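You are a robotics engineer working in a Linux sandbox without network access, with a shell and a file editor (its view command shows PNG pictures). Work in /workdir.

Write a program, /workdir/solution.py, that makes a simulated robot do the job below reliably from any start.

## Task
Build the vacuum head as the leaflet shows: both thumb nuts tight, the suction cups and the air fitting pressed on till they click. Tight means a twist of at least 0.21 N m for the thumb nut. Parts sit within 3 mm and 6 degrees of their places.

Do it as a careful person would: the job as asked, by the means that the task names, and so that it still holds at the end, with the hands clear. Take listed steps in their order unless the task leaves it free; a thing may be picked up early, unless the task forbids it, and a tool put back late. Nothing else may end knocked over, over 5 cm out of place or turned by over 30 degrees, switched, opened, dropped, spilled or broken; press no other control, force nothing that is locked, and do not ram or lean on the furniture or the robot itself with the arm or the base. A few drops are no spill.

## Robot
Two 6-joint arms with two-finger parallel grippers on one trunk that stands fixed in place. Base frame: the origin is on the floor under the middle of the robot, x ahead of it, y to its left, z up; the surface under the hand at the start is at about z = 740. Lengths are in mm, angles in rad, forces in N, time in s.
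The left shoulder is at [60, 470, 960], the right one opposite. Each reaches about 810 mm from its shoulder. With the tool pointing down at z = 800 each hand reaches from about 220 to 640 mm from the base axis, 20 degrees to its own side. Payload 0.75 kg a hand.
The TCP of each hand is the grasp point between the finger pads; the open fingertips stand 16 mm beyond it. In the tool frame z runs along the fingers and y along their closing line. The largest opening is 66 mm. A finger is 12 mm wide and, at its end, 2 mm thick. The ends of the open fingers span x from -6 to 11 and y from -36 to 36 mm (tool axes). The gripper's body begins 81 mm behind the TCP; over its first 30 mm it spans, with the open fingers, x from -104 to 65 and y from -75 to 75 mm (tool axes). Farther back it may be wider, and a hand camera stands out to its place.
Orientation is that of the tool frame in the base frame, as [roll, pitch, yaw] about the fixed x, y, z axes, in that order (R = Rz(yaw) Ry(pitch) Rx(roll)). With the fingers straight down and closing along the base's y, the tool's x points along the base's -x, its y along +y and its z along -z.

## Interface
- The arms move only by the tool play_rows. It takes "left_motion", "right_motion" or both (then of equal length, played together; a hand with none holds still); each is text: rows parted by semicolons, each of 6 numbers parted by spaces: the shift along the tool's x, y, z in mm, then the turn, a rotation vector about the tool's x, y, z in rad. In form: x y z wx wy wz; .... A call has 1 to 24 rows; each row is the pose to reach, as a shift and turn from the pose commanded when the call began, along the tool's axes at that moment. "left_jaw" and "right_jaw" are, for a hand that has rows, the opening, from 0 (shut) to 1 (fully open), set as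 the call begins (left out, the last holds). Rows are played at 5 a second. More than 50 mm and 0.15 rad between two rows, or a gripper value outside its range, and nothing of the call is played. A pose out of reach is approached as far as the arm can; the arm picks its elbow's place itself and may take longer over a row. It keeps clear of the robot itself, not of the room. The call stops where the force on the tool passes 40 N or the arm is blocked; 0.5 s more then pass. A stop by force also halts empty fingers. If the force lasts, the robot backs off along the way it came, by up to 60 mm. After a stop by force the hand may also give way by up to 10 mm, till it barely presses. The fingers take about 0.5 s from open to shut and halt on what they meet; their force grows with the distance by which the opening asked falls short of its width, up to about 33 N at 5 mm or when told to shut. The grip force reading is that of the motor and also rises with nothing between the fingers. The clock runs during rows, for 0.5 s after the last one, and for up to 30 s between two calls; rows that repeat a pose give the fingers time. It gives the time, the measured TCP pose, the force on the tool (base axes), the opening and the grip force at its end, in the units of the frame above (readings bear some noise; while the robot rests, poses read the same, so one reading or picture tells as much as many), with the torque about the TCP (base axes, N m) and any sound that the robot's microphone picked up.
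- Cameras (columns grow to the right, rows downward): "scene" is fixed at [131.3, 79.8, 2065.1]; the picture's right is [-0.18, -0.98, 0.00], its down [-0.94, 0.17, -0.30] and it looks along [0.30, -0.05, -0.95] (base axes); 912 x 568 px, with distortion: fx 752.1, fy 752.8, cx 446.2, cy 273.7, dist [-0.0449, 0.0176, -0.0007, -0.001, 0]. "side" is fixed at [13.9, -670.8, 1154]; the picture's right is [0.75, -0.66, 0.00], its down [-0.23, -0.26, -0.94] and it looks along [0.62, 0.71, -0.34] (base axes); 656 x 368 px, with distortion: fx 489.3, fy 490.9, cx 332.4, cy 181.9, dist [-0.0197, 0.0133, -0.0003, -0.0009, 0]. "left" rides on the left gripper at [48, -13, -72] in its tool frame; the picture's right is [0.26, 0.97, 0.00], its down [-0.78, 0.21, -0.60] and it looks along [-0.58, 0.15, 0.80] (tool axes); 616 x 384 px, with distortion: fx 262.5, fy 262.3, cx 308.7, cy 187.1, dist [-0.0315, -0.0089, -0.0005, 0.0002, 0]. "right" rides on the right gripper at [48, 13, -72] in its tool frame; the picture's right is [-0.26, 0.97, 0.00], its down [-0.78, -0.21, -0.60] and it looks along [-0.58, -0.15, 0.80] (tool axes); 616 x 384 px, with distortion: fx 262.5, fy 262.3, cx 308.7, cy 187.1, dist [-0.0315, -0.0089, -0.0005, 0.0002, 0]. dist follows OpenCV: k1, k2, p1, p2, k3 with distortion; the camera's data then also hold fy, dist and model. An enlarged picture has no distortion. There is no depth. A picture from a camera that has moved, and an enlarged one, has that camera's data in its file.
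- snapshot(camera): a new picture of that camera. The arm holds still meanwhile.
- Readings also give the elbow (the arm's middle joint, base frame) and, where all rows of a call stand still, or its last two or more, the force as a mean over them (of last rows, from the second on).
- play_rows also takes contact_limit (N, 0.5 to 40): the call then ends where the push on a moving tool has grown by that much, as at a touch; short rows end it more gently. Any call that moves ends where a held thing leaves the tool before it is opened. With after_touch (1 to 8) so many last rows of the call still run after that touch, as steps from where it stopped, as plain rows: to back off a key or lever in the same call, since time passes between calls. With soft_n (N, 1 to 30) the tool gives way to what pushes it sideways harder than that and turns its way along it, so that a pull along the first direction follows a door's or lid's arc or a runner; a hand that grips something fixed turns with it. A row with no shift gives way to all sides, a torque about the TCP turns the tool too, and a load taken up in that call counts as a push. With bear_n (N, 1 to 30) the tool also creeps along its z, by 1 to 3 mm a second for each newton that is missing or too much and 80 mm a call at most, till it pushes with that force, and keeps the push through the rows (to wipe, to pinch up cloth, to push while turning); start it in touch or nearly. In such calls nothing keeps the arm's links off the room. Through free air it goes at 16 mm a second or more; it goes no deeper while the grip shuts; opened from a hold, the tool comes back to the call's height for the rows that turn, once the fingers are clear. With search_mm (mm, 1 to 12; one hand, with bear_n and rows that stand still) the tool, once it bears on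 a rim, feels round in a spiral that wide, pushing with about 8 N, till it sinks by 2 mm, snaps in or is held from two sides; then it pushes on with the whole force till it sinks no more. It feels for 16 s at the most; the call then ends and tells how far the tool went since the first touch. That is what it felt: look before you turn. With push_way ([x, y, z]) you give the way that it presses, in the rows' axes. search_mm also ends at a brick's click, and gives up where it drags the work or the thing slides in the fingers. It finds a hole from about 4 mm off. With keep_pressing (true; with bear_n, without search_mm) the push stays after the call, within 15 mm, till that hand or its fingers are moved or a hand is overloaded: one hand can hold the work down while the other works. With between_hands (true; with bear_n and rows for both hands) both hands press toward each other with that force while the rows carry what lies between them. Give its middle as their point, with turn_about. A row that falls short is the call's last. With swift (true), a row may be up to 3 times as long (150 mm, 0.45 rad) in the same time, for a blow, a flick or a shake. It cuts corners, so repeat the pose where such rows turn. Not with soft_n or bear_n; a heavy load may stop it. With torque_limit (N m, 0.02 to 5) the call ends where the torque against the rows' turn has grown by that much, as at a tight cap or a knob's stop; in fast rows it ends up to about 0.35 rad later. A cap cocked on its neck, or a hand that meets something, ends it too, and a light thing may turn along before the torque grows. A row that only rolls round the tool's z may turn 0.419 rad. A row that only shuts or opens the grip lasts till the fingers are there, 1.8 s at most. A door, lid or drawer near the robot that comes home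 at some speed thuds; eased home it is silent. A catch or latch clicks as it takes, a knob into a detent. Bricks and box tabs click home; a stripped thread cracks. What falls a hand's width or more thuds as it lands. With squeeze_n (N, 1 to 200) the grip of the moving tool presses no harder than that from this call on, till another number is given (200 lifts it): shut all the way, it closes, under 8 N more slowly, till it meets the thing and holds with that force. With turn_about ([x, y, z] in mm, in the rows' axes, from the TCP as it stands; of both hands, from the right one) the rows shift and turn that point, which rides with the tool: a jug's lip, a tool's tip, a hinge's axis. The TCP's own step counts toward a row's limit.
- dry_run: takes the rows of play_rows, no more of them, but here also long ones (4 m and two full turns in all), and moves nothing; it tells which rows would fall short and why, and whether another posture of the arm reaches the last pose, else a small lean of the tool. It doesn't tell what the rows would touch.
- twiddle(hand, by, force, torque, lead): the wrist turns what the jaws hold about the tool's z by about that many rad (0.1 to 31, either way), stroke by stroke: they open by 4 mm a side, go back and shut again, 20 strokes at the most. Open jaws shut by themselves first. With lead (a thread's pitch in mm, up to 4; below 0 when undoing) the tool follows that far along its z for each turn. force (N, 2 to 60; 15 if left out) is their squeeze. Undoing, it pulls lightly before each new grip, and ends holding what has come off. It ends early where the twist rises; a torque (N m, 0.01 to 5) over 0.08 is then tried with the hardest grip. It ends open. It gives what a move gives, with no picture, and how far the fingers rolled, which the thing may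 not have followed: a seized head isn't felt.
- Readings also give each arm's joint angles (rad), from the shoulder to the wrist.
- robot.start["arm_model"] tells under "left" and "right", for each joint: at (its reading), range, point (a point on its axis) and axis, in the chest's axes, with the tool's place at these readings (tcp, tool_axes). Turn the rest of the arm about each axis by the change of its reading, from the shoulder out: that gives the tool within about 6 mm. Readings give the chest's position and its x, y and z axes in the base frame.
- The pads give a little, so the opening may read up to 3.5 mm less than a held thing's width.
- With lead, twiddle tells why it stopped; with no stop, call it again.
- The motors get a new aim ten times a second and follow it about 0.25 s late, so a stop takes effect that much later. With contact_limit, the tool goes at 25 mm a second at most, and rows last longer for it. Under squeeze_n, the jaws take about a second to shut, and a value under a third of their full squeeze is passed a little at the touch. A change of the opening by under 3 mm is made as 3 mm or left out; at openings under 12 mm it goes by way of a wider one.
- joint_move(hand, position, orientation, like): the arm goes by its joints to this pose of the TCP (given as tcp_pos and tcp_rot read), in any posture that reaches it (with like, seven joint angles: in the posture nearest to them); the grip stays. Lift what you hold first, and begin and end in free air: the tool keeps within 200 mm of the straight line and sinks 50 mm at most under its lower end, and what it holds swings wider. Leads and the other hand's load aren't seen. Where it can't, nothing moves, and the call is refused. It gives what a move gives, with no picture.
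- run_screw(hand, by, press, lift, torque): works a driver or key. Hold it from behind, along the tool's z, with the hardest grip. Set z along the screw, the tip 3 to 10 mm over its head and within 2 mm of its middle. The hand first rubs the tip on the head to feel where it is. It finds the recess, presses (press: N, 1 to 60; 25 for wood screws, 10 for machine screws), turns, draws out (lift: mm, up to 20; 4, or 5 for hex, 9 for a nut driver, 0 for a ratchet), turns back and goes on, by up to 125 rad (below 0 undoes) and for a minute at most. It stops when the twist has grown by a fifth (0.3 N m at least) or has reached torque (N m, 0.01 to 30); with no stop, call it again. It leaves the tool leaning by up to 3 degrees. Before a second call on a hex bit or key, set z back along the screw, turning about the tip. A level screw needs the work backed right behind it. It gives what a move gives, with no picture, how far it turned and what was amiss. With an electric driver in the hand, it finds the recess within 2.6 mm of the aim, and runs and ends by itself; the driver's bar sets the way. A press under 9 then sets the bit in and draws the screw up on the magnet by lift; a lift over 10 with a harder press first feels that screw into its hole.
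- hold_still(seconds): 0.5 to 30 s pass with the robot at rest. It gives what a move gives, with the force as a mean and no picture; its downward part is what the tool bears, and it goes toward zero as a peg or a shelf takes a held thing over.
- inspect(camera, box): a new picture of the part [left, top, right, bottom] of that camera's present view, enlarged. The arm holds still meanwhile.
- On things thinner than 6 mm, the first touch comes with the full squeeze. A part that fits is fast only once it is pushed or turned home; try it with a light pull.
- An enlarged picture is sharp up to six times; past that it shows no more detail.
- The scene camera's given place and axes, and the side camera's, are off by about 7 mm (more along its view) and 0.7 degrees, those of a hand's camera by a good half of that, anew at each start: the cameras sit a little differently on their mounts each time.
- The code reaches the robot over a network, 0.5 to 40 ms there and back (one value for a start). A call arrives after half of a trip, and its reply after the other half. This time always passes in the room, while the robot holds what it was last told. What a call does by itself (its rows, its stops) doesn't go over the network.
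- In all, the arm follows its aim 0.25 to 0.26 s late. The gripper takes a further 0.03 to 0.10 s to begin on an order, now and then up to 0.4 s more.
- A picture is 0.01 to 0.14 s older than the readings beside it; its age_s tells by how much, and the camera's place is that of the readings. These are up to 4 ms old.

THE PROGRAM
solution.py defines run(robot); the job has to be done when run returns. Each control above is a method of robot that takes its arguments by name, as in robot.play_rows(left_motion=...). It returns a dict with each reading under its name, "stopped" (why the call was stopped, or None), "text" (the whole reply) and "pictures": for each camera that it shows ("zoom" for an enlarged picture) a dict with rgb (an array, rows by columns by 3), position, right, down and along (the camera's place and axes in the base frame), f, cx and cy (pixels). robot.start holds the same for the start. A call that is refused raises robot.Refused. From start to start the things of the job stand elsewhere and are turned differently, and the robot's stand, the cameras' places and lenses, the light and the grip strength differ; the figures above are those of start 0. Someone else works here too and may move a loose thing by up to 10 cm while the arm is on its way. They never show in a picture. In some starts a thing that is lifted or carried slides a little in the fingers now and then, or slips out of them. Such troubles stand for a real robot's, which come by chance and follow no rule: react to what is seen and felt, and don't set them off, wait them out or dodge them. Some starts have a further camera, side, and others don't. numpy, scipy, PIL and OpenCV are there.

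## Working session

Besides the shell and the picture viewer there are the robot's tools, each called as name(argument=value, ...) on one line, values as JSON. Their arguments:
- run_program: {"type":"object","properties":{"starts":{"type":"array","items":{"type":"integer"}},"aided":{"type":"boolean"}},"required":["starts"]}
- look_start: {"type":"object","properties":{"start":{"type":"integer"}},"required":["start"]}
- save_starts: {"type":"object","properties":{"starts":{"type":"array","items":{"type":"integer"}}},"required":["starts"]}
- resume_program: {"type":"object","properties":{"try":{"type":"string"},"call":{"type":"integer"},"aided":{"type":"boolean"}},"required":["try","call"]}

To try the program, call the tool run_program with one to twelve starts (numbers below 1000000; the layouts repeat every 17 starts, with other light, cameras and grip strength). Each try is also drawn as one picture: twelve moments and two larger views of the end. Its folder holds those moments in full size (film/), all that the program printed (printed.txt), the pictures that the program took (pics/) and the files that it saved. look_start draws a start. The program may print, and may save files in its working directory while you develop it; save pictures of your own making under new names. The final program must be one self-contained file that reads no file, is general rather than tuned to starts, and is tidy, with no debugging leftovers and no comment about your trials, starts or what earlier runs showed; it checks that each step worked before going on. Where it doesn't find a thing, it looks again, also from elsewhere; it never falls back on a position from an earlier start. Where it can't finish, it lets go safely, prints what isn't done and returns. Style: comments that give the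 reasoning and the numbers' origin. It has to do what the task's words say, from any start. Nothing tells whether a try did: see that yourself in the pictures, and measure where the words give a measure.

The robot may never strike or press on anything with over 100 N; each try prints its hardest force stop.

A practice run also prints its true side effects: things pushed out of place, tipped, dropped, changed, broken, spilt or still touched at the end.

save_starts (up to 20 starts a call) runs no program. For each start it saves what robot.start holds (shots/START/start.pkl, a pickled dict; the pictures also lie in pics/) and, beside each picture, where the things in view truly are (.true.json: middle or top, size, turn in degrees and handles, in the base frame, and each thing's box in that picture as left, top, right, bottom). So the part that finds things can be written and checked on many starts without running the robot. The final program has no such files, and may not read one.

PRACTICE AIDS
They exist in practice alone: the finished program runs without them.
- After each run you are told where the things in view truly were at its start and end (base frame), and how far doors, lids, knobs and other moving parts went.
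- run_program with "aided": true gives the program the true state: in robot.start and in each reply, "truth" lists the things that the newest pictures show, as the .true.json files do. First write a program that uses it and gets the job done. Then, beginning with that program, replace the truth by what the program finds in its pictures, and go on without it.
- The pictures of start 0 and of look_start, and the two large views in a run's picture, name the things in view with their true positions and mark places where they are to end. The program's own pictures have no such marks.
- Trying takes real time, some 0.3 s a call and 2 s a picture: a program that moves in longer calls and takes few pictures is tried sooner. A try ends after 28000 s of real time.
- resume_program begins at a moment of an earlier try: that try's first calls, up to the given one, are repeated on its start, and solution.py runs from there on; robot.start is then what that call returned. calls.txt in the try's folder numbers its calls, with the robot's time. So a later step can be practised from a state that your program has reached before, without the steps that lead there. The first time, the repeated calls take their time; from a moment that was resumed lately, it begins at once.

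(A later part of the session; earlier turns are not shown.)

```bash
cd /workdir; cat > tmp.py <<'E'
import pickle, json, numpy as np
s=pickle.load(open('shots/0/start.pkl','rb'))
for k,v in s.items():
    if k=='pictures':
        for c,p in v.items(): print(c,{a:(b.shape if hasattr(b,'shape') and b.ndim>1 else b) for a,b in p.items()})
    else: print(k,repr(v))
for i in range(17):
    s=pickle.load(open(f'shots/{i}/start.pkl','rb'))
    print('---',i,list(s['pictures']), s['left_tcp_pos'], s['right_tcp_pos'], s['chest position'] if 'chest position' in s else None, s['pictures']['scene']['position'], s['pictures']['scene']['f'],s['pictures']['scene']['rgb'].shape,s['pictures']['left']['f'],s['pictures']['left']['rgb'].shape)
    T={}
    for c in s['pictures']:
        for t in json.load(open(f'shots/{i}/pics/000_{c}.true.json'))['things']:
            T[(t['name'],tuple(t['centre']))]=t
    for k in sorted(T): print('   ',k,T[k]['size'],T[k]['yaw'],T[k]['foot_top_z'])
E
python3 tmp.py
```

```text
stopped None
text 'clock: 0.0\nleft_tcp_pos: [278.6, 77.7, 1057.0]\nleft_tcp_rot: [3.122, -0.01, 3.138]\nleft_force: [-0.5, 0.0, 0.5]\nleft_ft_torque: [0.01, 0.01, 0.02]\nleft_width: 66.0\nleft_gripper_force: 0.2\nleft_joint angles: [1.063, 0.339, 0.0, 1.121, 0.0, 1.705, 1.059]\nleft_elbow: [136.0, 334.0, 1223.1]\nright_tcp_pos: [308.1, -174.7, 1079.0]\nright_tcp_rot: [-3.126, -0.011, -3.14]\nright_force: [-1.1, -0.3, -0.4]\nright_ft_torque: [-0.01, -0.02, -0.01]\nright_width: 66.0\nright_gripper_force: 0.0\nright_joint angles: [0.873, 0.106, 0.0, 1.375, -0.002, 1.681, 0.871]\nright_elbow: [118.0, -399.9, 1252.0]\nchest position: [-0.0, -0.0, 960.0]\nchest axes: [[1.0, 0.0, 0.0], [0.0, 1.0, 0.0], [0.0, 0.0, 1.0]]'
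clock 0.0
left_tcp_pos [278.6, 77.7, 1057.0]
left_tcp_rot [3.122, -0.01, 3.138]
left_force [-0.5, 0.0, 0.5]
left_ft_torque [0.01, 0.01, 0.02]
left_width 66.0
left_gripper_force 0.2
left_joint angles [1.063, 0.339, 0.0, 1.121, 0.0, 1.705, 1.059]
left_elbow [136.0, 334.0, 1223.1]
right_tcp_pos [308.1, -174.7, 1079.0]
right_tcp_rot [-3.126, -0.011, -3.14]
right_force [-1.1, -0.3, -0.4]
right_ft_torque [-0.01, -0.02, -0.01]
right_width 66.0
right_gripper_force 0.0
right_joint angles [0.873, 0.106, 0.0, 1.375, -0.002, 1.681, 0.871]
right_elbow [118.0, -399.9, 1252.0]
chest position [-0.0, -0.0, 960.0]
chest axes [[1.0, 0.0, 0.0], [0.0, 1.0, 0.0], [0.0, 0.0, 1.0]]
scene {'position': array([ 131.3,   79.8, 2065.1]), 'right': array([-0.1763, -0.9843,  0.    ]), 'down': array([-0.9377,  0.1679, -0.3043]), 'along': array([ 0.2995, -0.0536, -0.9526]), 'f': 752.1, 'cx': 446.2, 'cy': 273.7, 'fy': 752.8, 'dist': array([-0.0449,  0.0176, -0.0007, -0.001 ,  0.    ]), 'model': 'radial', 'age_s': 0.027, 'rgb': (568, 912, 3)}
right {'position': array([ 261.3, -161. , 1150.9]), 'right': array([ 0.2543,  0.967 , -0.0185]), 'down': array([ 0.7821, -0.1944,  0.5921]), 'along': array([ 0.5688, -0.165 , -0.8057]), 'f': 262.5, 'cx': 308.7, 'cy': 187.1, 'fy': 262.3, 'dist': array([-0.0315, -0.0089, -0.0005,  0.0002,  0.    ]), 'model': 'radial', 'age_s': 0.043, 'rgb': (384, 616, 3)}
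left {'position': array([ 231.1,   63.1, 1129.8]), 'right': array([-0.2527,  0.9673,  0.0217]), 'down': array([0.7826, 0.1911, 0.5925]), 'along': array([ 0.5689,  0.1667, -0.8053]), 'f': 262.5, 'cx': 308.7, 'cy': 187.1, 'fy': 262.3, 'dist': array([-0.0315, -0.0089, -0.0005,  0.0002,  0.    ]), 'model': 'radial', 'age_s': 0.046, 'rgb': (384, 616, 3)}
side {'position': array([  13.9, -670.8, 1154. ]), 'right': array([ 0.7525, -0.6586,  0.    ]), 'down': array([-0.2253, -0.2574, -0.9397]), 'along': array([ 0.6189,  0.7071, -0.3421]), 'f': 489.3, 'cx': 332.4, 'cy': 181.9, 'fy': 490.9, 'dist': array([-0.0197,  0.0133, -0.0003, -0.0009,  0.    ]), 'model': 'radial', 'age_s': 0.027, 'rgb': (368, 656, 3)}
arm_model {'left': {'at': [1.06221, 0.3379, 0.0, 1.12137, 0.0007, 1.70571, 1.05854], 'range': [[-3.05433, 3.05433], [-1.81514, 1.22173], [0.0, 0.0], [0.03491, 3.10669], [-3.05433, 3.05433], [-1.8326, 2.19911], [-3.05433, 3.05433]], 'point': [[60.0, 470.0, -48.1], [60.0, 470.0, 0.0], [60.0, 470.0, 0.0], [135.8, 334.1, 263.3], [232.6, 160.5, 285.6], [280.9, 73.7, 296.7], [279.7, 75.8, 192.0]], 'axis': [[0.0, 0.0, -1.0], [0.8735, 0.4869, 0.0], [0.0, 0.0, 0.0], [0.8735, 0.4869, 0.0], [-0.4839, 0.868, -0.1113], [0.8735, 0.4868, -0.0008], [0.012, -0.02, 0.9997]], 'slides': [False, False, False, False, False, False, False], 'tcp': [278.6, 77.7, 97.0], 'tool_axes': [[-0.9999, 0.0028, 0.0113], [0.0031, 0.9998, 0.02], [-0.0112, 0.02, -0.9997]]}, 'right': {'at': [0.87319, 0.10594, 0.0, 1.37549, -0.00157, 1.68023, 0.8704], 'range': [[-3.05433, 3.05433], [-1.81514, 1.22173], [0.0, 0.0], [0.03491, 3.10669], [-3.05433, 3.05433], [-1.8326, 2.19911], [-3.05433, 3.05433]], 'point': [[60.0, -470.0, -48.0], [60.0, -470.0, 0.0], [60.0, -470.0, 0.0], [118.4, -400.3, 292.0], [246.4, -247.6, 309.9], [310.4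, -171.3, 318.8], [309.2, -173.0, 214.1]], 'axis': [[0.0, 0.0, 1.0], [-0.7664, 0.6424, 0.0], [0.0, 0.0, 0.0], [-0.7664, 0.6424, 0.0], [0.6398, 0.7633, 0.0892], [-0.7663, 0.6425, -0.0015], [-0.0117, -0.0163, -0.9998]], 'slides': [False, False, False, False, False, False, False], 'tcp': [308.1, -174.6, 119.1], 'tool_axes': [[-0.9999, -0.0017, 0.0109], [-0.0019, 0.9999, -0.0163], [-0.0109, -0.0163, -0.9998]]}}
--- 0 ['scene', 'right', 'left', 'side'] [278.6, 77.7, 1057.0] [308.1, -174.7, 1079.0] [-0.0, -0.0, 960.0] [ 131.3   79.8 2065.1] 752.1 (568, 912, 3) 262.5 (384, 616, 3)
    ('air fitting', (606.0, -321.0, 766.0)) [16.0, 16.0, 37.0] -98.0 [748.0, 785.0]
    ('brass plunger', (612.0, -279.0, 773.0)) [16.0, 16.0, 58.0] -98.0 [744.0, 802.0]
    ('brass plunger', (618.0, -238.0, 773.0)) [16.0, 16.0, 58.0] -98.0 [744.0, 802.0]
    ('brass plunger', (623.0, -196.0, 773.0)) [16.0, 16.0, 58.0] -98.0 [744.0, 802.0]
    ('flange plate', (465.0, 10.0, 769.0)) [192.0, 112.0, 58.0] -55.0 [740.0, 798.0]
    ('guide block', (480.0, 269.0, 752.0)) [188.0, 44.0, 24.0] -81.0 [740.0, 764.0]
    ('keeper plate', (614.0, 247.0, 745.0)) [188.0, 30.0, 10.0] -125.0 [740.0, 750.0]
    ('suction cup', (480.0, -262.0, 751.0)) [22.0, 22.0, 23.0] -75.0 [740.0, 763.0]
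    ('suction cup', (515.0, -176.0, 751.0)) [22.0, 22.0, 23.0] -82.0 [740.0, 763.0]
    ('suction cup', (522.0, -337.0, 751.0)) [22.0, 22.0, 23.0] -108.0 [740.0, 763.0]
    ('thumb nut', (393.0, -236.0, 748.0)) [28.0, 28.0, 16.0] -66.0 [740.0, 756.0]
    ('thumb nut', (443.0, -156.0, 748.0)) [28.0, 28.0, 16.0] -111.0 [740.0, 756.0]
--- 1 ['scene', 'right', 'left', 'side'] [345.9, 69.4, 979.2] [401.4, -303.8, 1004.0] [-0.1, 0.2, 959.9] [ 242.3   73.5 1779.3] 644.1 (568, 912, 3) 262.5 (384, 616, 3)
    ('air fitting', (623.0, -321.0, 766.0)) [16.0, 16.0, 37.0] -90.0 [748.0, 785.0]
    ('brass plunger', (623.0, -279.0, 773.0)) [16.0, 16.0, 58.0] -90.0 [744.0, 802.0]
    ('brass plunger', (623.0, -237.0, 773.0)) [16.0, 16.0, 58.0] -90.0 [744.0, 802.0]
    ('brass plunger', (623.0, -195.0, 773.0)) [16.0, 16.0, 58.0] -90.0 [744.0, 802.0]
    ('flange plate', (552.0, 6.0, 769.0)) [192.0, 112.0, 58.0] -107.0 [740.0, 798.0]
    ('guide block', (403.0, 205.0, 752.0)) [188.0, 44.0, 24.0] -102.0 [740.0, 764.0]
    ('keeper plate', (592.0, 239.0, 745.0)) [188.0, 30.0, 10.0] -65.0 [740.0, 750.0]
    ('plunger holder', (623.0, -258.0, 750.0)) [170.0, 50.0, 20.0] -90.0 [740.0, 760.0]
    ('suction cup', (432.0, -249.0, 751.0)) [22.0, 22.0, 23.0] -58.0 [740.0, 763.0]
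    ('suction cup', (449.0, -310.0, 751.0)) [22.0, 22.0, 23.0] -120.0 [740.0, 763.0]
    ('suction cup', (463.0, -151.0, 751.0)) [22.0, 22.0, 23.0] -93.0 [740.0, 763.0]
    ('thumb nut', (316.0, -215.0, 748.0)) [28.0, 28.0, 16.0] -96.0 [740.0, 756.0]
    ('thumb nut', (338.0, -117.0, 748.0)) [28.0, 28.0, 16.0] -109.0 [740.0, 756.0]
--- 2 ['scene', 'right', 'left', 'side'] [287.0, 30.8, 1055.5] [407.7, -335.4, 1017.7] [-0.0, 0.1, 960.0] [ -23.9  182.6 2066.6] 752.1 (568, 912, 3) 262.5 (384, 616, 3)
    ('air fitting', (608.0, -366.0, 766.0)) [16.0, 16.0, 37.0] -75.0 [748.0, 785.0]
    ('brass plunger', (575.0, -245.0, 773.0)) [16.0, 16.0, 58.0] -75.0 [744.0, 802.0]
    ('brass plunger', (586.0, -285.0, 773.0)) [16.0, 16.0, 58.0] -75.0 [744.0, 802.0]
    ('brass plunger', (597.0, -326.0, 773.0)) [16.0, 16.0, 58.0] -75.0 [744.0, 802.0]
    ('flange plate', (529.0, 30.0, 769.0)) [192.0, 112.0, 58.0] -56.0 [740.0, 798.0]
    ('guide block', (389.0, 291.0, 752.0)) [188.0, 44.0, 24.0] -98.0 [740.0, 764.0]
    ('keeper plate', (566.0, 254.0, 745.0)) [188.0, 30.0, 10.0] -60.0 [740.0, 750.0]
    ('plunger holder', (592.0, -306.0, 750.0)) [170.0, 50.0, 20.0] -75.0 [740.0, 760.0]
    ('suction cup', (444.0, -201.0, 751.0)) [22.0, 22.0, 23.0] -73.0 [740.0, 763.0]
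    ('suction cup', (557.0, -167.0, 751.0)) [22.0, 22.0, 23.0] -119.0 [740.0, 763.0]
    ('suction cup', (624.0, -124.0, 751.0)) [22.0, 22.0, 23.0] -83.0 [740.0, 763.0]
    ('thumb nut', (347.0, -105.0, 748.0)) [28.0, 28.0, 16.0] -101.0 [740.0, 756.0]
    ('thumb nut', (441.0, -152.0, 748.0)) [28.0, 28.0, 16.0] -106.0 [740.0, 756.0]
--- 3 ['scene', 'right', 'left', 'side'] [344.5, 76.9, 971.0] [355.6, -219.5, 1013.7] [-0.1, 0.1, 959.9] [ 299.4   80.6 1789.5] 638.0 (568, 912, 3) 262.5 (384, 616, 3)
    ('air fitting', (572.0, -360.0, 766.0)) [16.0, 16.0, 37.0] -91.0 [748.0, 785.0]
    ('brass plunger', (573.0, -318.0, 773.0)) [16.0, 16.0, 58.0] -91.0 [744.0, 802.0]
    ('brass plunger', (573.0, -276.0, 773.0)) [16.0, 16.0, 58.0] -91.0 [744.0, 802.0]
    ('brass plunger', (574.0, -234.0, 773.0)) [16.0, 16.0, 58.0] -91.0 [744.0, 802.0]
    ('flange plate', (527.0, 24.0, 769.0)) [192.0, 112.0, 58.0] -85.0 [740.0, 798.0]
    ('guide block', (433.0, 260.0, 752.0)) [188.0, 44.0, 24.0] -53.0 [740.0, 764.0]
    ('keeper plate', (601.0, 280.0, 745.0)) [188.0, 30.0, 10.0] -92.0 [740.0, 750.0]
    ('plunger holder', (573.0, -297.0, 750.0)) [170.0, 50.0, 20.0] -91.0 [740.0, 760.0]
    ('suction cup', (425.0, -279.0, 751.0)) [22.0, 22.0, 23.0] -53.0 [740.0, 763.0]
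    ('suction cup', (474.0, -228.0, 751.0)) [22.0, 22.0, 23.0] -73.0 [740.0, 763.0]
    ('suction cup', (486.0, -144.0, 751.0)) [22.0, 22.0, 23.0] -119.0 [740.0, 763.0]
    ('thumb nut', (359.0, -89.0, 748.0)) [28.0, 28.0, 16.0] -53.0 [740.0, 756.0]
    ('thumb nut', (368.0, -192.0, 748.0)) [28.0, 28.0, 16.0] -105.0 [740.0, 756.0]
--- 4 ['scene', 'right', 'left', 'side'] [337.0, 104.6, 989.7] [366.5, -258.0, 1057.3] [0.1, 0.0, 960.2] [ 268.2  110.5 1764.7] 664.4 (568, 912, 3) 262.5 (384, 616, 3)
    ('air fitting', (579.0, -263.0, 766.0)) [16.0, 16.0, 37.0] -107.0 [748.0, 785.0]
    ('brass plunger', (592.0, -223.0, 773.0)) [16.0, 16.0, 58.0] -107.0 [744.0, 802.0]
    ('brass plunger', (605.0, -182.0, 773.0)) [16.0, 16.0, 58.0] -107.0 [744.0, 802.0]
    ('brass plunger', (617.0, -142.0, 773.0)) [16.0, 16.0, 58.0] -107.0 [744.0, 802.0]
    ('flange plate', (532.0, 2.0, 769.0)) [192.0, 112.0, 58.0] -85.0 [740.0, 798.0]
    ('guide block', (405.0, 240.0, 752.0)) [188.0, 44.0, 24.0] -94.0 [740.0, 764.0]
    ('keeper plate', (590.0, 261.0, 745.0)) [188.0, 30.0, 10.0] -78.0 [740.0, 750.0]
    ('plunger holder', (598.0, -203.0, 750.0)) [170.0, 50.0, 20.0] -107.0 [740.0, 760.0]
    ('suction cup', (402.0, -142.0, 751.0)) [22.0, 22.0, 23.0] -112.0 [740.0, 763.0]
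    ('suction cup', (413.0, -95.0, 751.0)) [22.0, 22.0, 23.0] -70.0 [740.0, 763.0]
    ('suction cup', (482.0, -354.0, 751.0)) [22.0, 22.0, 23.0] -116.0 [740.0, 763.0]
    ('thumb nut', (343.0, -75.0, 748.0)) [28.0, 28.0, 16.0] -71.0 [740.0, 756.0]
    ('thumb nut', (408.0, -274.0, 748.0)) [28.0, 28.0, 16.0] -118.0 [740.0, 756.0]
--- 5 ['scene', 'right', 'left', 'side'] [336.5, 107.0, 1005.2] [406.1, -304.0, 1052.2] [0.0, -0.1, 960.1] [ 297.6   20.8 1769.4] 573.4 (568, 912, 3) 262.5 (384, 616, 3)
    ('air fitting', (599.0, -330.0, 766.0)) [16.0, 16.0, 37.0] -84.0 [748.0, 785.0]
    ('brass plunger', (585.0, -204.0, 773.0)) [16.0, 16.0, 58.0] -84.0 [744.0, 802.0]
    ('brass plunger', (589.0, -246.0, 773.0)) [16.0, 16.0, 58.0] -84.0 [744.0, 802.0]
    ('brass plunger', (594.0, -288.0, 773.0)) [16.0, 16.0, 58.0] -84.0 [744.0, 802.0]
    ('flange plate', (538.0, -1.0, 769.0)) [192.0, 112.0, 58.0] -71.0 [740.0, 798.0]
    ('guide block', (378.0, 250.0, 752.0)) [188.0, 44.0, 24.0] -46.0 [740.0, 764.0]
    ('keeper plate', (546.0, 237.0, 745.0)) [188.0, 30.0, 10.0] -120.0 [740.0, 750.0]
    ('plunger holder', (592.0, -267.0, 750.0)) [170.0, 50.0, 20.0] -84.0 [740.0, 760.0]
    ('suction cup', (457.0, -211.0, 751.0)) [22.0, 22.0, 23.0] -86.0 [740.0, 763.0]
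    ('suction cup', (503.0, -183.0, 751.0)) [22.0, 22.0, 23.0] -87.0 [740.0, 763.0]
    ('suction cup', (592.0, -144.0, 751.0)) [22.0, 22.0, 23.0] -86.0 [740.0, 763.0]
    ('thumb nut', (331.0, -57.0, 748.0)) [28.0, 28.0, 16.0] -97.0 [740.0, 756.0]
    ('thumb nut', (401.0, -179.0, 748.0)) [28.0, 28.0, 16.0] -101.0 [740.0, 756.0]
--- 6 ['scene', 'right', 'left', 'side'] [336.5, 106.7, 974.6] [337.3, -247.5, 1071.9] [-0.0, -0.0, 960.0] [ 186.1  277.2 1738. ] 752.1 (568, 912, 3) 262.5 (384, 616, 3)
    ('air fitting', (585.0, -283.0, 766.0)) [16.0, 16.0, 37.0] -86.0 [748.0, 785.0]
    ('brass plunger', (576.0, -157.0, 773.0)) [16.0, 16.0, 58.0] -86.0 [744.0, 802.0]
    ('brass plunger', (579.0, -199.0, 773.0)) [16.0, 16.0, 58.0] -86.0 [744.0, 802.0]
    ('brass plunger', (582.0, -241.0, 773.0)) [16.0, 16.0, 58.0] -86.0 [744.0, 802.0]
    ('flange plate', (535.0, -4.0, 769.0)) [192.0, 112.0, 58.0] -92.0 [740.0, 798.0]
    ('guide block', (464.0, 208.0, 752.0)) [188.0, 44.0, 24.0] -53.0 [740.0, 764.0]
    ('keeper plate', (627.0, 276.0, 745.0)) [188.0, 30.0, 10.0] -88.0 [740.0, 750.0]
    ('plunger holder', (581.0, -220.0, 750.0)) [170.0, 50.0, 20.0] -86.0 [740.0, 760.0]
    ('suction cup', (432.0, -217.0, 751.0)) [22.0, 22.0, 23.0] -98.0 [740.0, 763.0]
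    ('suction cup', (467.0, -281.0, 751.0)) [22.0, 22.0, 23.0] -60.0 [740.0, 763.0]
    ('suction cup', (586.0, -344.0, 751.0)) [22.0, 22.0, 23.0] -77.0 [740.0, 763.0]
    ('thumb nut', (349.0, -181.0, 748.0)) [28.0, 28.0, 16.0] -63.0 [740.0, 756.0]
    ('thumb nut', (366.0, -94.0, 748.0)) [28.0, 28.0, 16.0] -74.0 [740.0, 756.0]
--- 7 ['scene', 'right', 'left', 'side'] [343.2, 83.2, 979.0] [335.1, -250.6, 1078.1] [-0.1, 0.0, 960.1] [ 138.7   75.3 1748.2] 752.1 (568, 912, 3) 262.5 (384, 616, 3)
    ('air fitting', (602.0, -326.0, 766.0)) [16.0, 16.0, 37.0] -79.0 [748.0, 785.0]
    ('brass plunger', (577.0, -203.0, 773.0)) [16.0, 16.0, 58.0] -79.0 [744.0, 802.0]
    ('brass plunger', (586.0, -244.0, 773.0)) [16.0, 16.0, 58.0] -79.0 [744.0, 802.0]
    ('brass plunger', (594.0, -285.0, 773.0)) [16.0, 16.0, 58.0] -79.0 [744.0, 802.0]
    ('flange plate', (484.0, 28.0, 769.0)) [192.0, 112.0, 58.0] -65.0 [740.0, 798.0]
    ('guide block', (474.0, 267.0, 752.0)) [188.0, 44.0, 24.0] -74.0 [740.0, 764.0]
    ('keeper plate', (558.0, 310.0, 745.0)) [188.0, 30.0, 10.0] -88.0 [740.0, 750.0]
    ('leaflet', (752.0, 102.0, 873.0)) [420.0, 193.0, 265.0] -95.0 [740.0, 1005.0]
    ('plunger holder', (590.0, -265.0, 750.0)) [170.0, 50.0, 20.0] -79.0 [740.0, 760.0]
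    ('suction cup', (423.0, -200.0, 751.0)) [22.0, 22.0, 23.0] -109.0 [740.0, 763.0]
    ('suction cup', (448.0, -334.0, 751.0)) [22.0, 22.0, 23.0] -118.0 [740.0, 763.0]
    ('suction cup', (467.0, -205.0, 751.0)) [22.0, 22.0, 23.0] -114.0 [740.0, 763.0]
    ('thumb nut', (449.0, -151.0, 748.0)) [28.0, 28.0, 16.0] -78.0 [740.0, 756.0]
    ('thumb nut', (551.0, -135.0, 748.0)) [28.0, 28.0, 16.0] -111.0 [740.0, 756.0]
--- 8 ['scene', 'right', 'left', 'side'] [282.2, 64.0, 1042.4] [443.5, -263.3, 971.2] [-0.0, -0.0, 960.2] [ 273.9   10.8 1745.5] 752.1 (568, 912, 3) 262.5 (384, 616, 3)
    ('air fitting', (636.0, -324.0, 766.0)) [16.0, 16.0, 37.0] -86.0 [748.0, 785.0]
    ('brass plunger', (627.0, -198.0, 773.0)) [16.0, 16.0, 58.0] -86.0 [744.0, 802.0]
    ('brass plunger', (630.0, -240.0, 773.0)) [16.0, 16.0, 58.0] -86.0 [744.0, 802.0]
    ('brass plunger', (633.0, -282.0, 773.0)) [16.0, 16.0, 58.0] -86.0 [744.0, 802.0]
    ('flange plate', (524.0, 21.0, 769.0)) [192.0, 112.0, 58.0] -79.0 [740.0, 798.0]
    ('guide block', (436.0, 267.0, 752.0)) [188.0, 44.0, 24.0] -107.0 [740.0, 764.0]
    ('keeper plate', (573.0, 271.0, 745.0)) [188.0, 30.0, 10.0] -115.0 [740.0, 750.0]
    ('plunger holder', (632.0, -261.0, 750.0)) [170.0, 50.0, 20.0] -86.0 [740.0, 760.0]
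    ('suction cup', (465.0, -246.0, 751.0)) [22.0, 22.0, 23.0] -83.0 [740.0, 763.0]
    ('suction cup', (506.0, -157.0, 751.0)) [22.0, 22.0, 23.0] -122.0 [740.0, 763.0]
    ('suction cup', (507.0, -240.0, 751.0)) [22.0, 22.0, 23.0] -69.0 [740.0, 763.0]
    ('thumb nut', (338.0, -207.0, 748.0)) [28.0, 28.0, 16.0] -124.0 [740.0, 756.0]
    ('thumb nut', (562.0, -170.0, 748.0)) [28.0, 28.0, 16.0] -124.0 [740.0, 756.0]
--- 9 ['scene', 'right', 'left', 'side'] [338.9, 100.2, 973.7] [376.5, -231.8, 1051.2] [0.1, -0.0, 960.1] [ 246.   164.6 1773.9] 740.5 (568, 912, 3) 262.5 (384, 616, 3)
    ('air fitting', (637.0, -327.0, 766.0)) [16.0, 16.0, 37.0] -75.0 [748.0, 785.0]
    ('brass plunger', (604.0, -205.0, 773.0)) [16.0, 16.0, 58.0] -75.0 [744.0, 802.0]
    ('brass plunger', (615.0, -246.0, 773.0)) [16.0, 16.0, 58.0] -75.0 [744.0, 802.0]
    ('brass plunger', (626.0, -286.0, 773.0)) [16.0, 16.0, 58.0] -75.0 [744.0, 802.0]
    ('flange plate', (544.0, -6.0, 769.0)) [192.0, 112.0, 58.0] -112.0 [740.0, 798.0]
    ('guide block', (455.0, 308.0, 752.0)) [188.0, 44.0, 24.0] -94.0 [740.0, 764.0]
    ('keeper plate', (556.0, 297.0, 745.0)) [188.0, 30.0, 10.0] -98.0 [740.0, 750.0]
    ('plunger holder', (621.0, -266.0, 750.0)) [170.0, 50.0, 20.0] -75.0 [740.0, 760.0]
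    ('suction cup', (457.0, -214.0, 751.0)) [22.0, 22.0, 23.0] -108.0 [740.0, 763.0]
    ('suction cup', (484.0, -259.0, 751.0)) [22.0, 22.0, 23.0] -101.0 [740.0, 763.0]
    ('suction cup', (516.0, -354.0, 751.0)) [22.0, 22.0, 23.0] -90.0 [740.0, 763.0]
    ('thumb nut', (382.0, -100.0, 748.0)) [28.0, 28.0, 16.0] -109.0 [740.0, 756.0]
    ('thumb nut', (408.0, -268.0, 748.0)) [28.0, 28.0, 16.0] -115.0 [740.0, 756.0]
--- 10 ['scene', 'right', 'left', 'side'] [341.7, 91.1, 1018.9] [263.6, -768.4, 970.1] [-0.0, -0.1, 960.0] [  46.1 -283.3 1879.1] 752.1 (568, 912, 3) 262.5 (384, 616, 3)
    ('air fitting', (602.0, -368.0, 766.0)) [16.0, 16.0, 37.0] -77.0 [748.0, 785.0]
    ('brass plunger', (574.0, -245.0, 773.0)) [16.0, 16.0, 58.0] -77.0 [744.0, 802.0]
    ('brass plunger', (583.0, -286.0, 773.0)) [16.0, 16.0, 58.0] -77.0 [744.0, 802.0]
    ('brass plunger', (593.0, -327.0, 773.0)) [16.0, 16.0, 58.0] -77.0 [744.0, 802.0]
    ('flange plate', (526.0, 13.0, 769.0)) [192.0, 112.0, 58.0] -123.0 [740.0, 798.0]
    ('guide block', (400.0, 288.0, 752.0)) [188.0, 44.0, 24.0] -84.0 [740.0, 764.0]
    ('keeper plate', (654.0, 251.0, 745.0)) [188.0, 30.0, 10.0] -110.0 [740.0, 750.0]
    ('suction cup', (415.0, -213.0, 751.0)) [22.0, 22.0, 23.0] -76.0 [740.0, 763.0]
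    ('suction cup', (477.0, -233.0, 751.0)) [22.0, 22.0, 23.0] -118.0 [740.0, 763.0]
    ('suction cup', (513.0, -303.0, 751.0)) [22.0, 22.0, 23.0] -86.0 [740.0, 763.0]
    ('thumb nut', (388.0, -259.0, 748.0)) [28.0, 28.0, 16.0] -94.0 [740.0, 756.0]
    ('thumb nut', (576.0, -168.0, 748.0)) [28.0, 28.0, 16.0] -70.0 [740.0, 756.0]
--- 11 ['scene', 'right', 'left', 'side'] [334.7, 113.9, 1025.4] [442.1, -337.3, 986.5] [0.0, -0.2, 959.8] [ 263.7   65.9 1767.6] 641.6 (568, 912, 3) 262.5 (384, 616, 3)
    ('air fitting', (618.0, -290.0, 766.0)) [16.0, 16.0, 37.0] -75.0 [748.0, 785.0]
    ('brass plunger', (586.0, -168.0, 773.0)) [16.0, 16.0, 58.0] -75.0 [744.0, 802.0]
    ('brass plunger', (597.0, -209.0, 773.0)) [16.0, 16.0, 58.0] -75.0 [744.0, 802.0]
    ('brass plunger', (607.0, -250.0, 773.0)) [16.0, 16.0, 58.0] -75.0 [744.0, 802.0]
    ('flange plate', (525.0, 26.0, 769.0)) [192.0, 112.0, 58.0] -64.0 [740.0, 798.0]
    ('guide block', (393.0, 284.0, 752.0)) [188.0, 44.0, 24.0] -106.0 [740.0, 764.0]
    ('keeper plate', (563.0, 282.0, 745.0)) [188.0, 30.0, 10.0] -89.0 [740.0, 750.0]
    ('plunger holder', (602.0, -229.0, 750.0)) [170.0, 50.0, 20.0] -75.0 [740.0, 760.0]
    ('suction cup', (452.0, -158.0, 751.0)) [22.0, 22.0, 23.0] -127.0 [740.0, 763.0]
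    ('suction cup', (457.0, -345.0, 751.0)) [22.0, 22.0, 23.0] -106.0 [740.0, 763.0]
    ('suction cup', (501.0, -179.0, 751.0)) [22.0, 22.0, 23.0] -68.0 [740.0, 763.0]
    ('thumb nut', (358.0, -158.0, 748.0)) [28.0, 28.0, 16.0] -65.0 [740.0, 756.0]
    ('thumb nut', (407.0, -280.0, 748.0)) [28.0, 28.0, 16.0] -92.0 [740.0, 756.0]
--- 12 ['scene', 'right', 'left', 'side'] [276.8, 84.0, 1076.6] [375.3, -297.0, 984.3] [-0.1, 0.0, 960.0] [ 303.5   33.7 1724.8] 749.0 (568, 912, 3) 262.5 (384, 616, 3)
    ('air fitting', (581.0, -323.0, 766.0)) [16.0, 16.0, 37.0] -91.0 [748.0, 785.0]
    ('brass plunger', (581.0, -281.0, 773.0)) [16.0, 16.0, 58.0] -91.0 [744.0, 802.0]
    ('brass plunger', (581.0, -239.0, 773.0)) [16.0, 16.0, 58.0] -91.0 [744.0, 802.0]
    ('brass plunger', (582.0, -197.0, 773.0)) [16.0, 16.0, 58.0] -91.0 [744.0, 802.0]
    ('flange plate', (492.0, 12.0, 769.0)) [192.0, 112.0, 58.0] -79.0 [740.0, 798.0]
    ('guide block', (464.0, 246.0, 752.0)) [188.0, 44.0, 24.0] -80.0 [740.0, 764.0]
    ('keeper plate', (570.0, 230.0, 745.0)) [188.0, 30.0, 10.0] -77.0 [740.0, 750.0]
    ('plunger holder', (581.0, -260.0, 750.0)) [170.0, 50.0, 20.0] -91.0 [740.0, 760.0]
    ('suction cup', (408.0, -255.0, 751.0)) [22.0, 22.0, 23.0] -90.0 [740.0, 763.0]
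    ('suction cup', (420.0, -331.0, 751.0)) [22.0, 22.0, 23.0] -116.0 [740.0, 763.0]
    ('suction cup', (494.0, -149.0, 751.0)) [22.0, 22.0, 23.0] -114.0 [740.0, 763.0]
    ('thumb nut', (409.0, -158.0, 748.0)) [28.0, 28.0, 16.0] -65.0 [740.0, 756.0]
    ('thumb nut', (564.0, -140.0, 748.0)) [28.0, 28.0, 16.0] -103.0 [740.0, 756.0]
--- 13 ['scene', 'right', 'left', 'side'] [281.6, 65.9, 1046.3] [337.8, -244.7, 1017.6] [-0.1, 0.0, 960.0] [ 315.5  139.1 1765. ] 598.9 (568, 912, 3) 262.5 (384, 616, 3)
    ('air fitting', (592.0, -343.0, 766.0)) [16.0, 16.0, 37.0] -117.0 [748.0, 785.0]
    ('brass plunger', (611.0, -306.0, 773.0)) [16.0, 16.0, 58.0] -117.0 [744.0, 802.0]
    ('brass plunger', (630.0, -268.0, 773.0)) [16.0, 16.0, 58.0] -117.0 [744.0, 802.0]
    ('brass plunger', (648.0, -231.0, 773.0)) [16.0, 16.0, 58.0] -117.0 [744.0, 802.0]
    ('flange plate', (520.0, -3.0, 769.0)) [192.0, 112.0, 58.0] -97.0 [740.0, 798.0]
    ('guide block', (418.0, 215.0, 752.0)) [188.0, 44.0, 24.0] -103.0 [740.0, 764.0]
    ('keeper plate', (515.0, 284.0, 745.0)) [188.0, 30.0, 10.0] -104.0 [740.0, 750.0]
    ('plunger holder', (620.0, -287.0, 750.0)) [170.0, 50.0, 20.0] -117.0 [740.0, 760.0]
    ('suction cup', (394.0, -137.0, 751.0)) [22.0, 22.0, 23.0] -101.0 [740.0, 763.0]
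    ('suction cup', (399.0, -191.0, 751.0)) [22.0, 22.0, 23.0] -62.0 [740.0, 763.0]
    ('suction cup', (519.0, -239.0, 751.0)) [22.0, 22.0, 23.0] -93.0 [740.0, 763.0]
    ('thumb nut', (323.0, -220.0, 748.0)) [28.0, 28.0, 16.0] -67.0 [740.0, 756.0]
    ('thumb nut', (455.0, -159.0, 748.0)) [28.0, 28.0, 16.0] -80.0 [740.0, 756.0]
--- 14 ['scene', 'right', 'left', 'side'] [339.8, 97.9, 1005.3] [362.8, -298.6, 987.9] [0.2, -0.1, 960.1] [ 255.3  150.3 1742.7] 631.1 (568, 912, 3) 262.5 (384, 616, 3)
    ('air fitting', (607.0, -304.0, 766.0)) [16.0, 16.0, 37.0] -78.0 [748.0, 785.0]
    ('brass plunger', (581.0, -180.0, 773.0)) [16.0, 16.0, 58.0] -78.0 [744.0, 802.0]
    ('brass plunger', (590.0, -221.0, 773.0)) [16.0, 16.0, 58.0] -78.0 [744.0, 802.0]
    ('brass plunger', (599.0, -263.0, 773.0)) [16.0, 16.0, 58.0] -78.0 [744.0, 802.0]
    ('flange plate', (519.0, -13.0, 769.0)) [192.0, 112.0, 58.0] -72.0 [740.0, 798.0]
    ('guide block', (484.0, 277.0, 752.0)) [188.0, 44.0, 24.0] -95.0 [740.0, 764.0]
    ('keeper plate', (595.0, 223.0, 745.0)) [188.0, 30.0, 10.0] -61.0 [740.0, 750.0]
    ('plunger holder', (594.0, -242.0, 750.0)) [170.0, 50.0, 20.0] -78.0 [740.0, 760.0]
    ('suction cup', (457.0, -248.0, 751.0)) [22.0, 22.0, 23.0] -126.0 [740.0, 763.0]
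    ('suction cup', (489.0, -186.0, 751.0)) [22.0, 22.0, 23.0] -113.0 [740.0, 763.0]
    ('suction cup', (500.0, -352.0, 751.0)) [22.0, 22.0, 23.0] -56.0 [740.0, 763.0]
    ('thumb nut', (351.0, -191.0, 748.0)) [28.0, 28.0, 16.0] -89.0 [740.0, 756.0]
    ('thumb nut', (435.0, -167.0, 748.0)) [28.0, 28.0, 16.0] -90.0 [740.0, 756.0]
--- 15 ['scene', 'right', 'left', 'side'] [281.2, 69.6, 1066.4] [364.5, -251.3, 1003.7] [-0.0, 0.2, 960.0] [ 276.9   70.4 1766.6] 659.9 (568, 912, 3) 262.5 (384, 616, 3)
    ('air fitting', (592.0, -363.0, 766.0)) [16.0, 16.0, 37.0] -80.0 [748.0, 785.0]
    ('brass plunger', (570.0, -239.0, 773.0)) [16.0, 16.0, 58.0] -80.0 [744.0, 802.0]
    ('brass plunger', (578.0, -280.0, 773.0)) [16.0, 16.0, 58.0] -80.0 [744.0, 802.0]
    ('brass plunger', (585.0, -321.0, 773.0)) [16.0, 16.0, 58.0] -80.0 [744.0, 802.0]
    ('flange plate', (502.0, -35.0, 769.0)) [192.0, 112.0, 58.0] -73.0 [740.0, 798.0]
    ('guide block', (404.0, 184.0, 752.0)) [188.0, 44.0, 24.0] -114.0 [740.0, 764.0]
    ('keeper plate', (552.0, 238.0, 745.0)) [188.0, 30.0, 10.0] -112.0 [740.0, 750.0]
    ('plunger holder', (581.0, -301.0, 750.0)) [170.0, 50.0, 20.0] -80.0 [740.0, 760.0]
    ('suction cup', (507.0, -238.0, 751.0)) [22.0, 22.0, 23.0] -78.0 [740.0, 763.0]
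    ('suction cup', (519.0, -176.0, 751.0)) [22.0, 22.0, 23.0] -85.0 [740.0, 763.0]
    ('suction cup', (609.0, -177.0, 751.0)) [22.0, 22.0, 23.0] -113.0 [740.0, 763.0]
    ('thumb nut', (355.0, -151.0, 748.0)) [28.0, 28.0, 16.0] -87.0 [740.0, 756.0]
    ('thumb nut', (470.0, -193.0, 748.0)) [28.0, 28.0, 16.0] -104.0 [740.0, 756.0]
--- 16 ['scene', 'right', 'left', 'side'] [340.8, 92.4, 999.3] [409.4, -323.2, 1016.8] [0.0, -0.1, 960.0] [ 305.   120.9 1796.2] 703.8 (568, 912, 3) 262.5 (384, 616, 3)
    ('air fitting', (588.0, -298.0, 766.0)) [16.0, 16.0, 37.0] -83.0 [748.0, 785.0]
    ('brass plunger', (573.0, -173.0, 773.0)) [16.0, 16.0, 58.0] -83.0 [744.0, 802.0]
    ('brass plunger', (578.0, -215.0, 773.0)) [16.0, 16.0, 58.0] -83.0 [744.0, 802.0]
    ('brass plunger', (583.0, -257.0, 773.0)) [16.0, 16.0, 58.0] -83.0 [744.0, 802.0]
    ('flange plate', (474.0, -13.0, 769.0)) [192.0, 112.0, 58.0] -76.0 [740.0, 798.0]
    ('guide block', (494.0, 239.0, 752.0)) [188.0, 44.0, 24.0] -106.0 [740.0, 764.0]
    ('keeper plate', (670.0, 207.0, 745.0)) [188.0, 30.0, 10.0] -98.0 [740.0, 750.0]
    ('plunger holder', (580.0, -236.0, 750.0)) [170.0, 50.0, 20.0] -83.0 [740.0, 760.0]
    ('suction cup', (390.0, -331.0, 751.0)) [22.0, 22.0, 23.0] -86.0 [740.0, 763.0]
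    ('suction cup', (450.0, -251.0, 751.0)) [22.0, 22.0, 23.0] -69.0 [740.0, 763.0]
    ('suction cup', (477.0, -206.0, 751.0)) [22.0, 22.0, 23.0] -61.0 [740.0, 763.0]
    ('thumb nut', (350.0, -68.0, 748.0)) [28.0, 28.0, 16.0] -90.0 [740.0, 756.0]
    ('thumb nut', (386.0, -220.0, 748.0)) [28.0, 28.0, 16.0] -80.0 [740.0, 756.0]
```

```bash
cd /workdir; python3 -c "
import cv2,numpy as np
ims=[cv2.resize(cv2.imread(f'shots/{i}/pics/000_scene.png'),(640,400),interpolation=cv2.INTER_AREA) for i in range(17)]
ims.append(ims[0]*0)
cv2.imwrite('m1.png',np.vstack([np.hstack(ims[i:i+3]) for i in (0,3,6)]))
cv2.imwrite('m2.png',np.vstack([np.hstack(ims[i:i+3]) for i in (9,12,15)]))
"
```

```text
(no output)
```

View /workdir/m1.png

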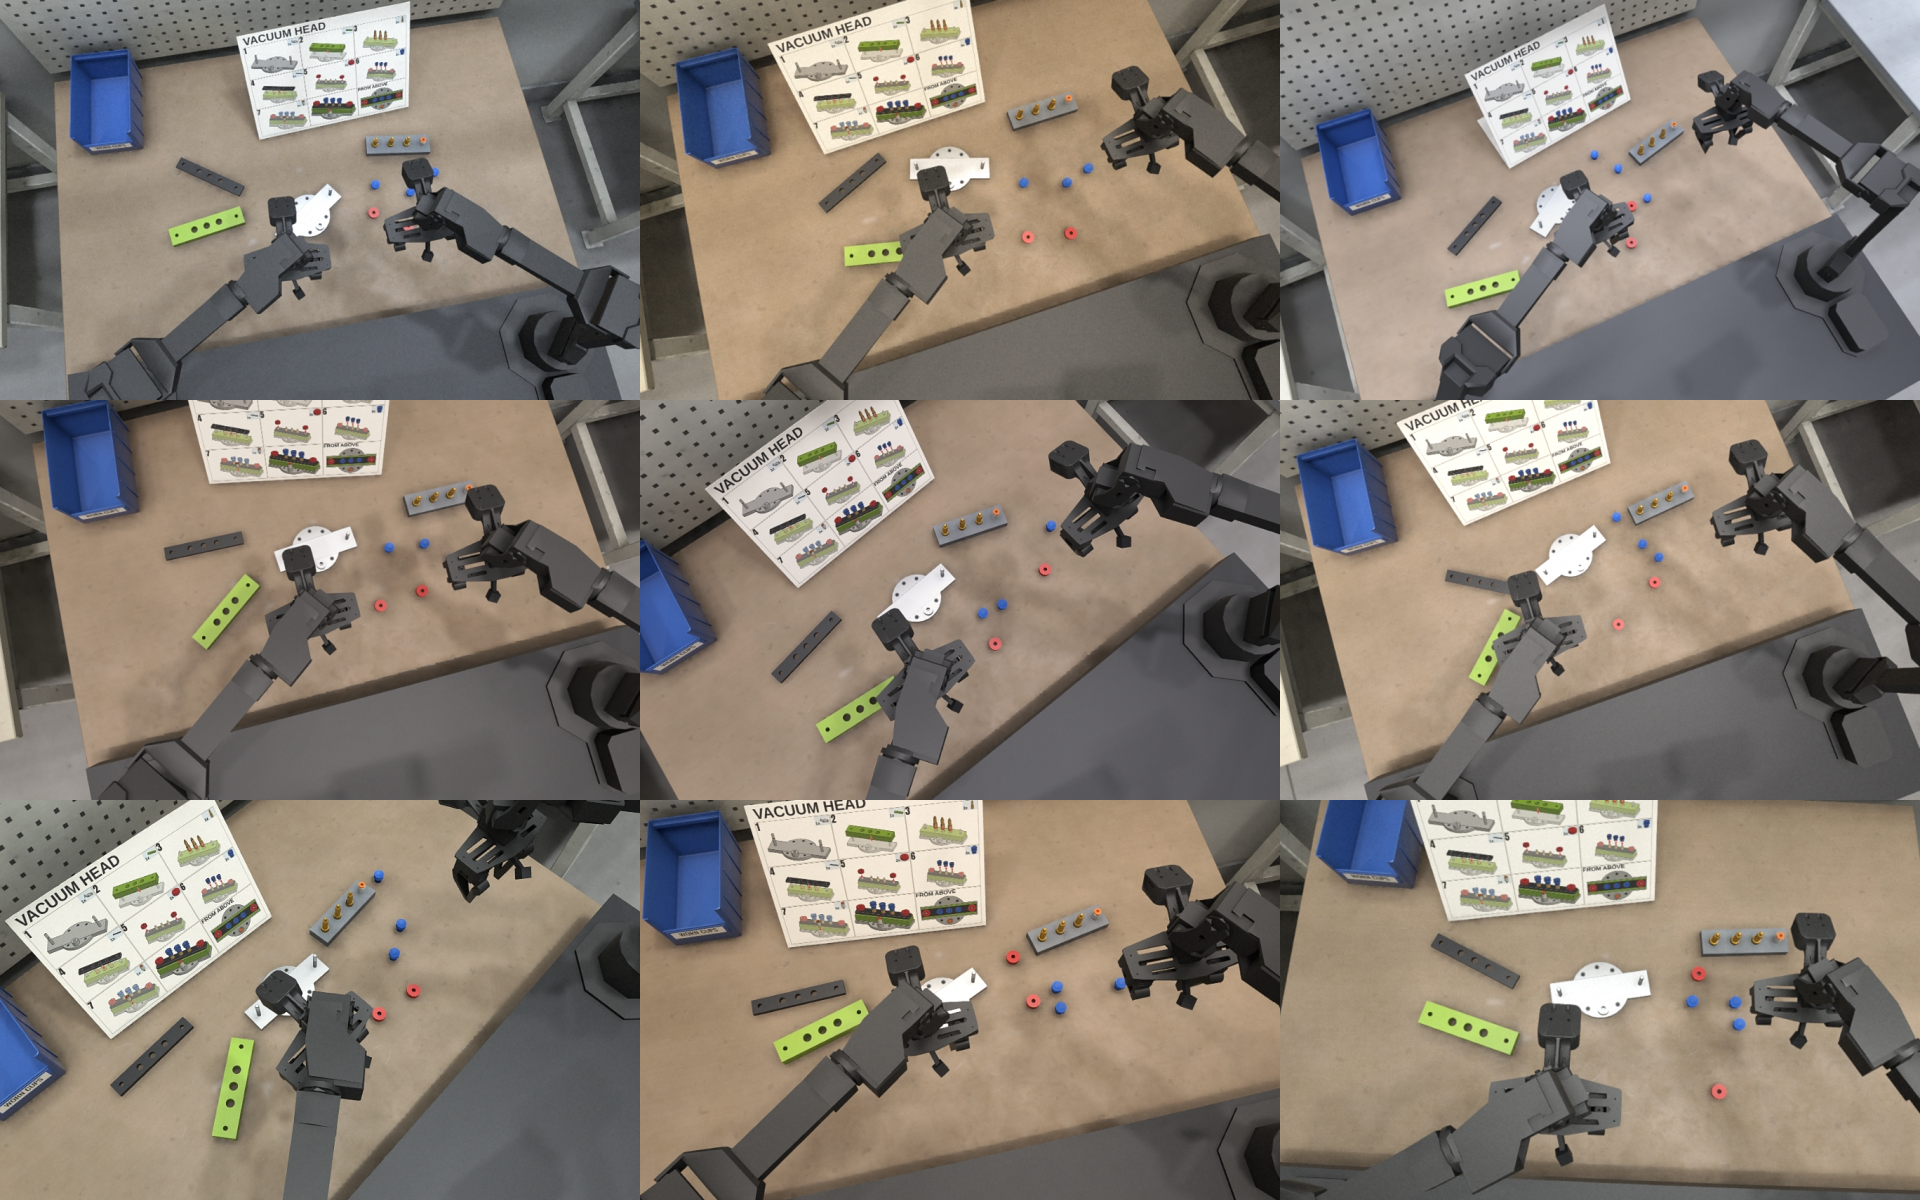

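View /workdir/m2.png

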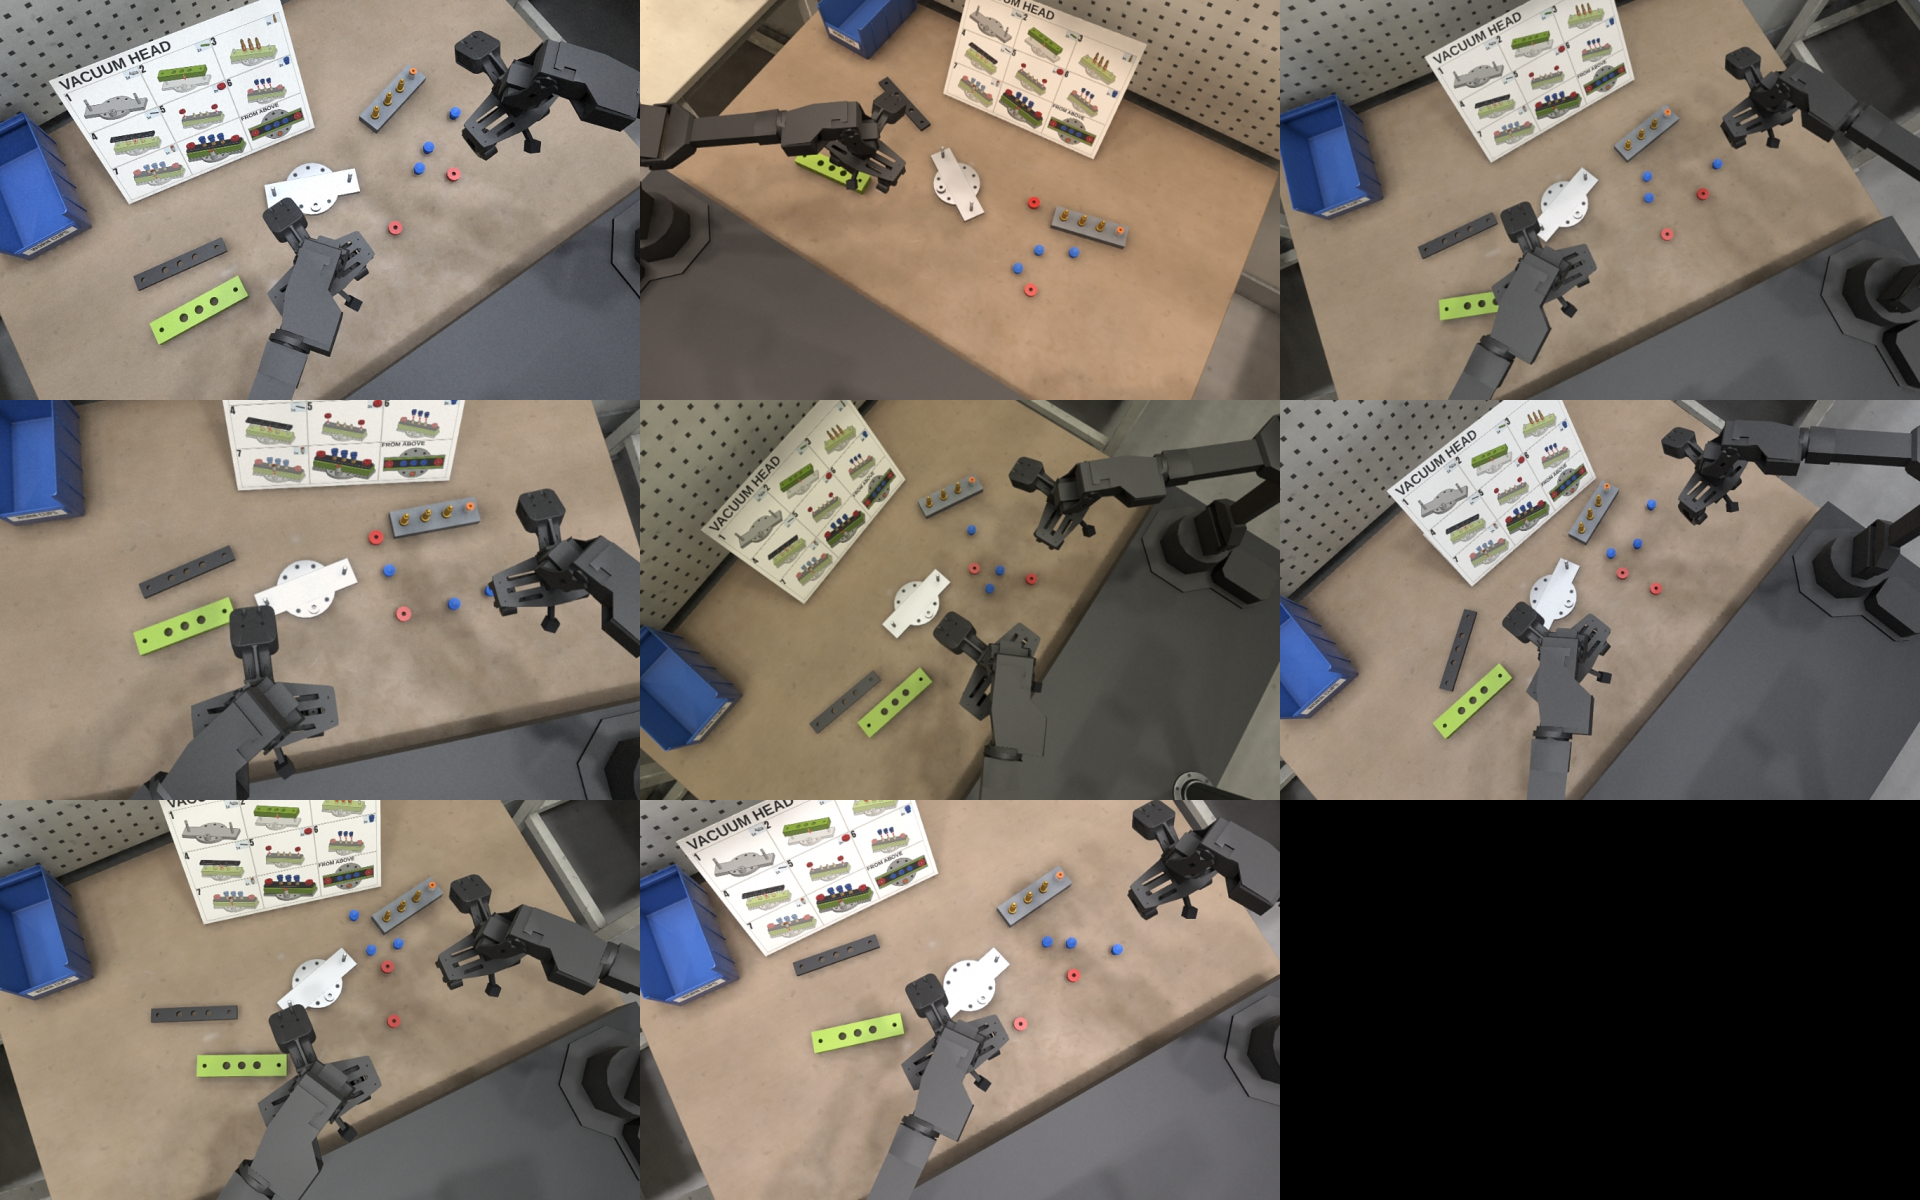

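```bash
cd /workdir; cat > solution.py <<'E'
import numpy as np
def run(robot):
    r=robot.inspect(camera='side', box=[330,70,570,250]); print(r['text']); print({k:(v if k!='rgb' else v.shape) for k,v in r['pictures']['zoom'].items()})
    for b in ([340,40,460,130],[420,20,540,110],[480,10,600,100],[350,100,470,200],[420,90,540,180],[490,80,600,170]):
        r=robot.inspect(camera='scene', box=b)
    for b in ([210,200,330,270],[390,220,500,300],[300,255,410,335],[170,165,290,225]):
        r=robot.inspect(camera='side', box=b)
    print({k:(v if k!='rgb' else v.shape) for k,v in r['pictures']['zoom'].items()})
    print([x for x in dir(robot) if not x.startswith('_')])
E
```

```text
(no output)
```

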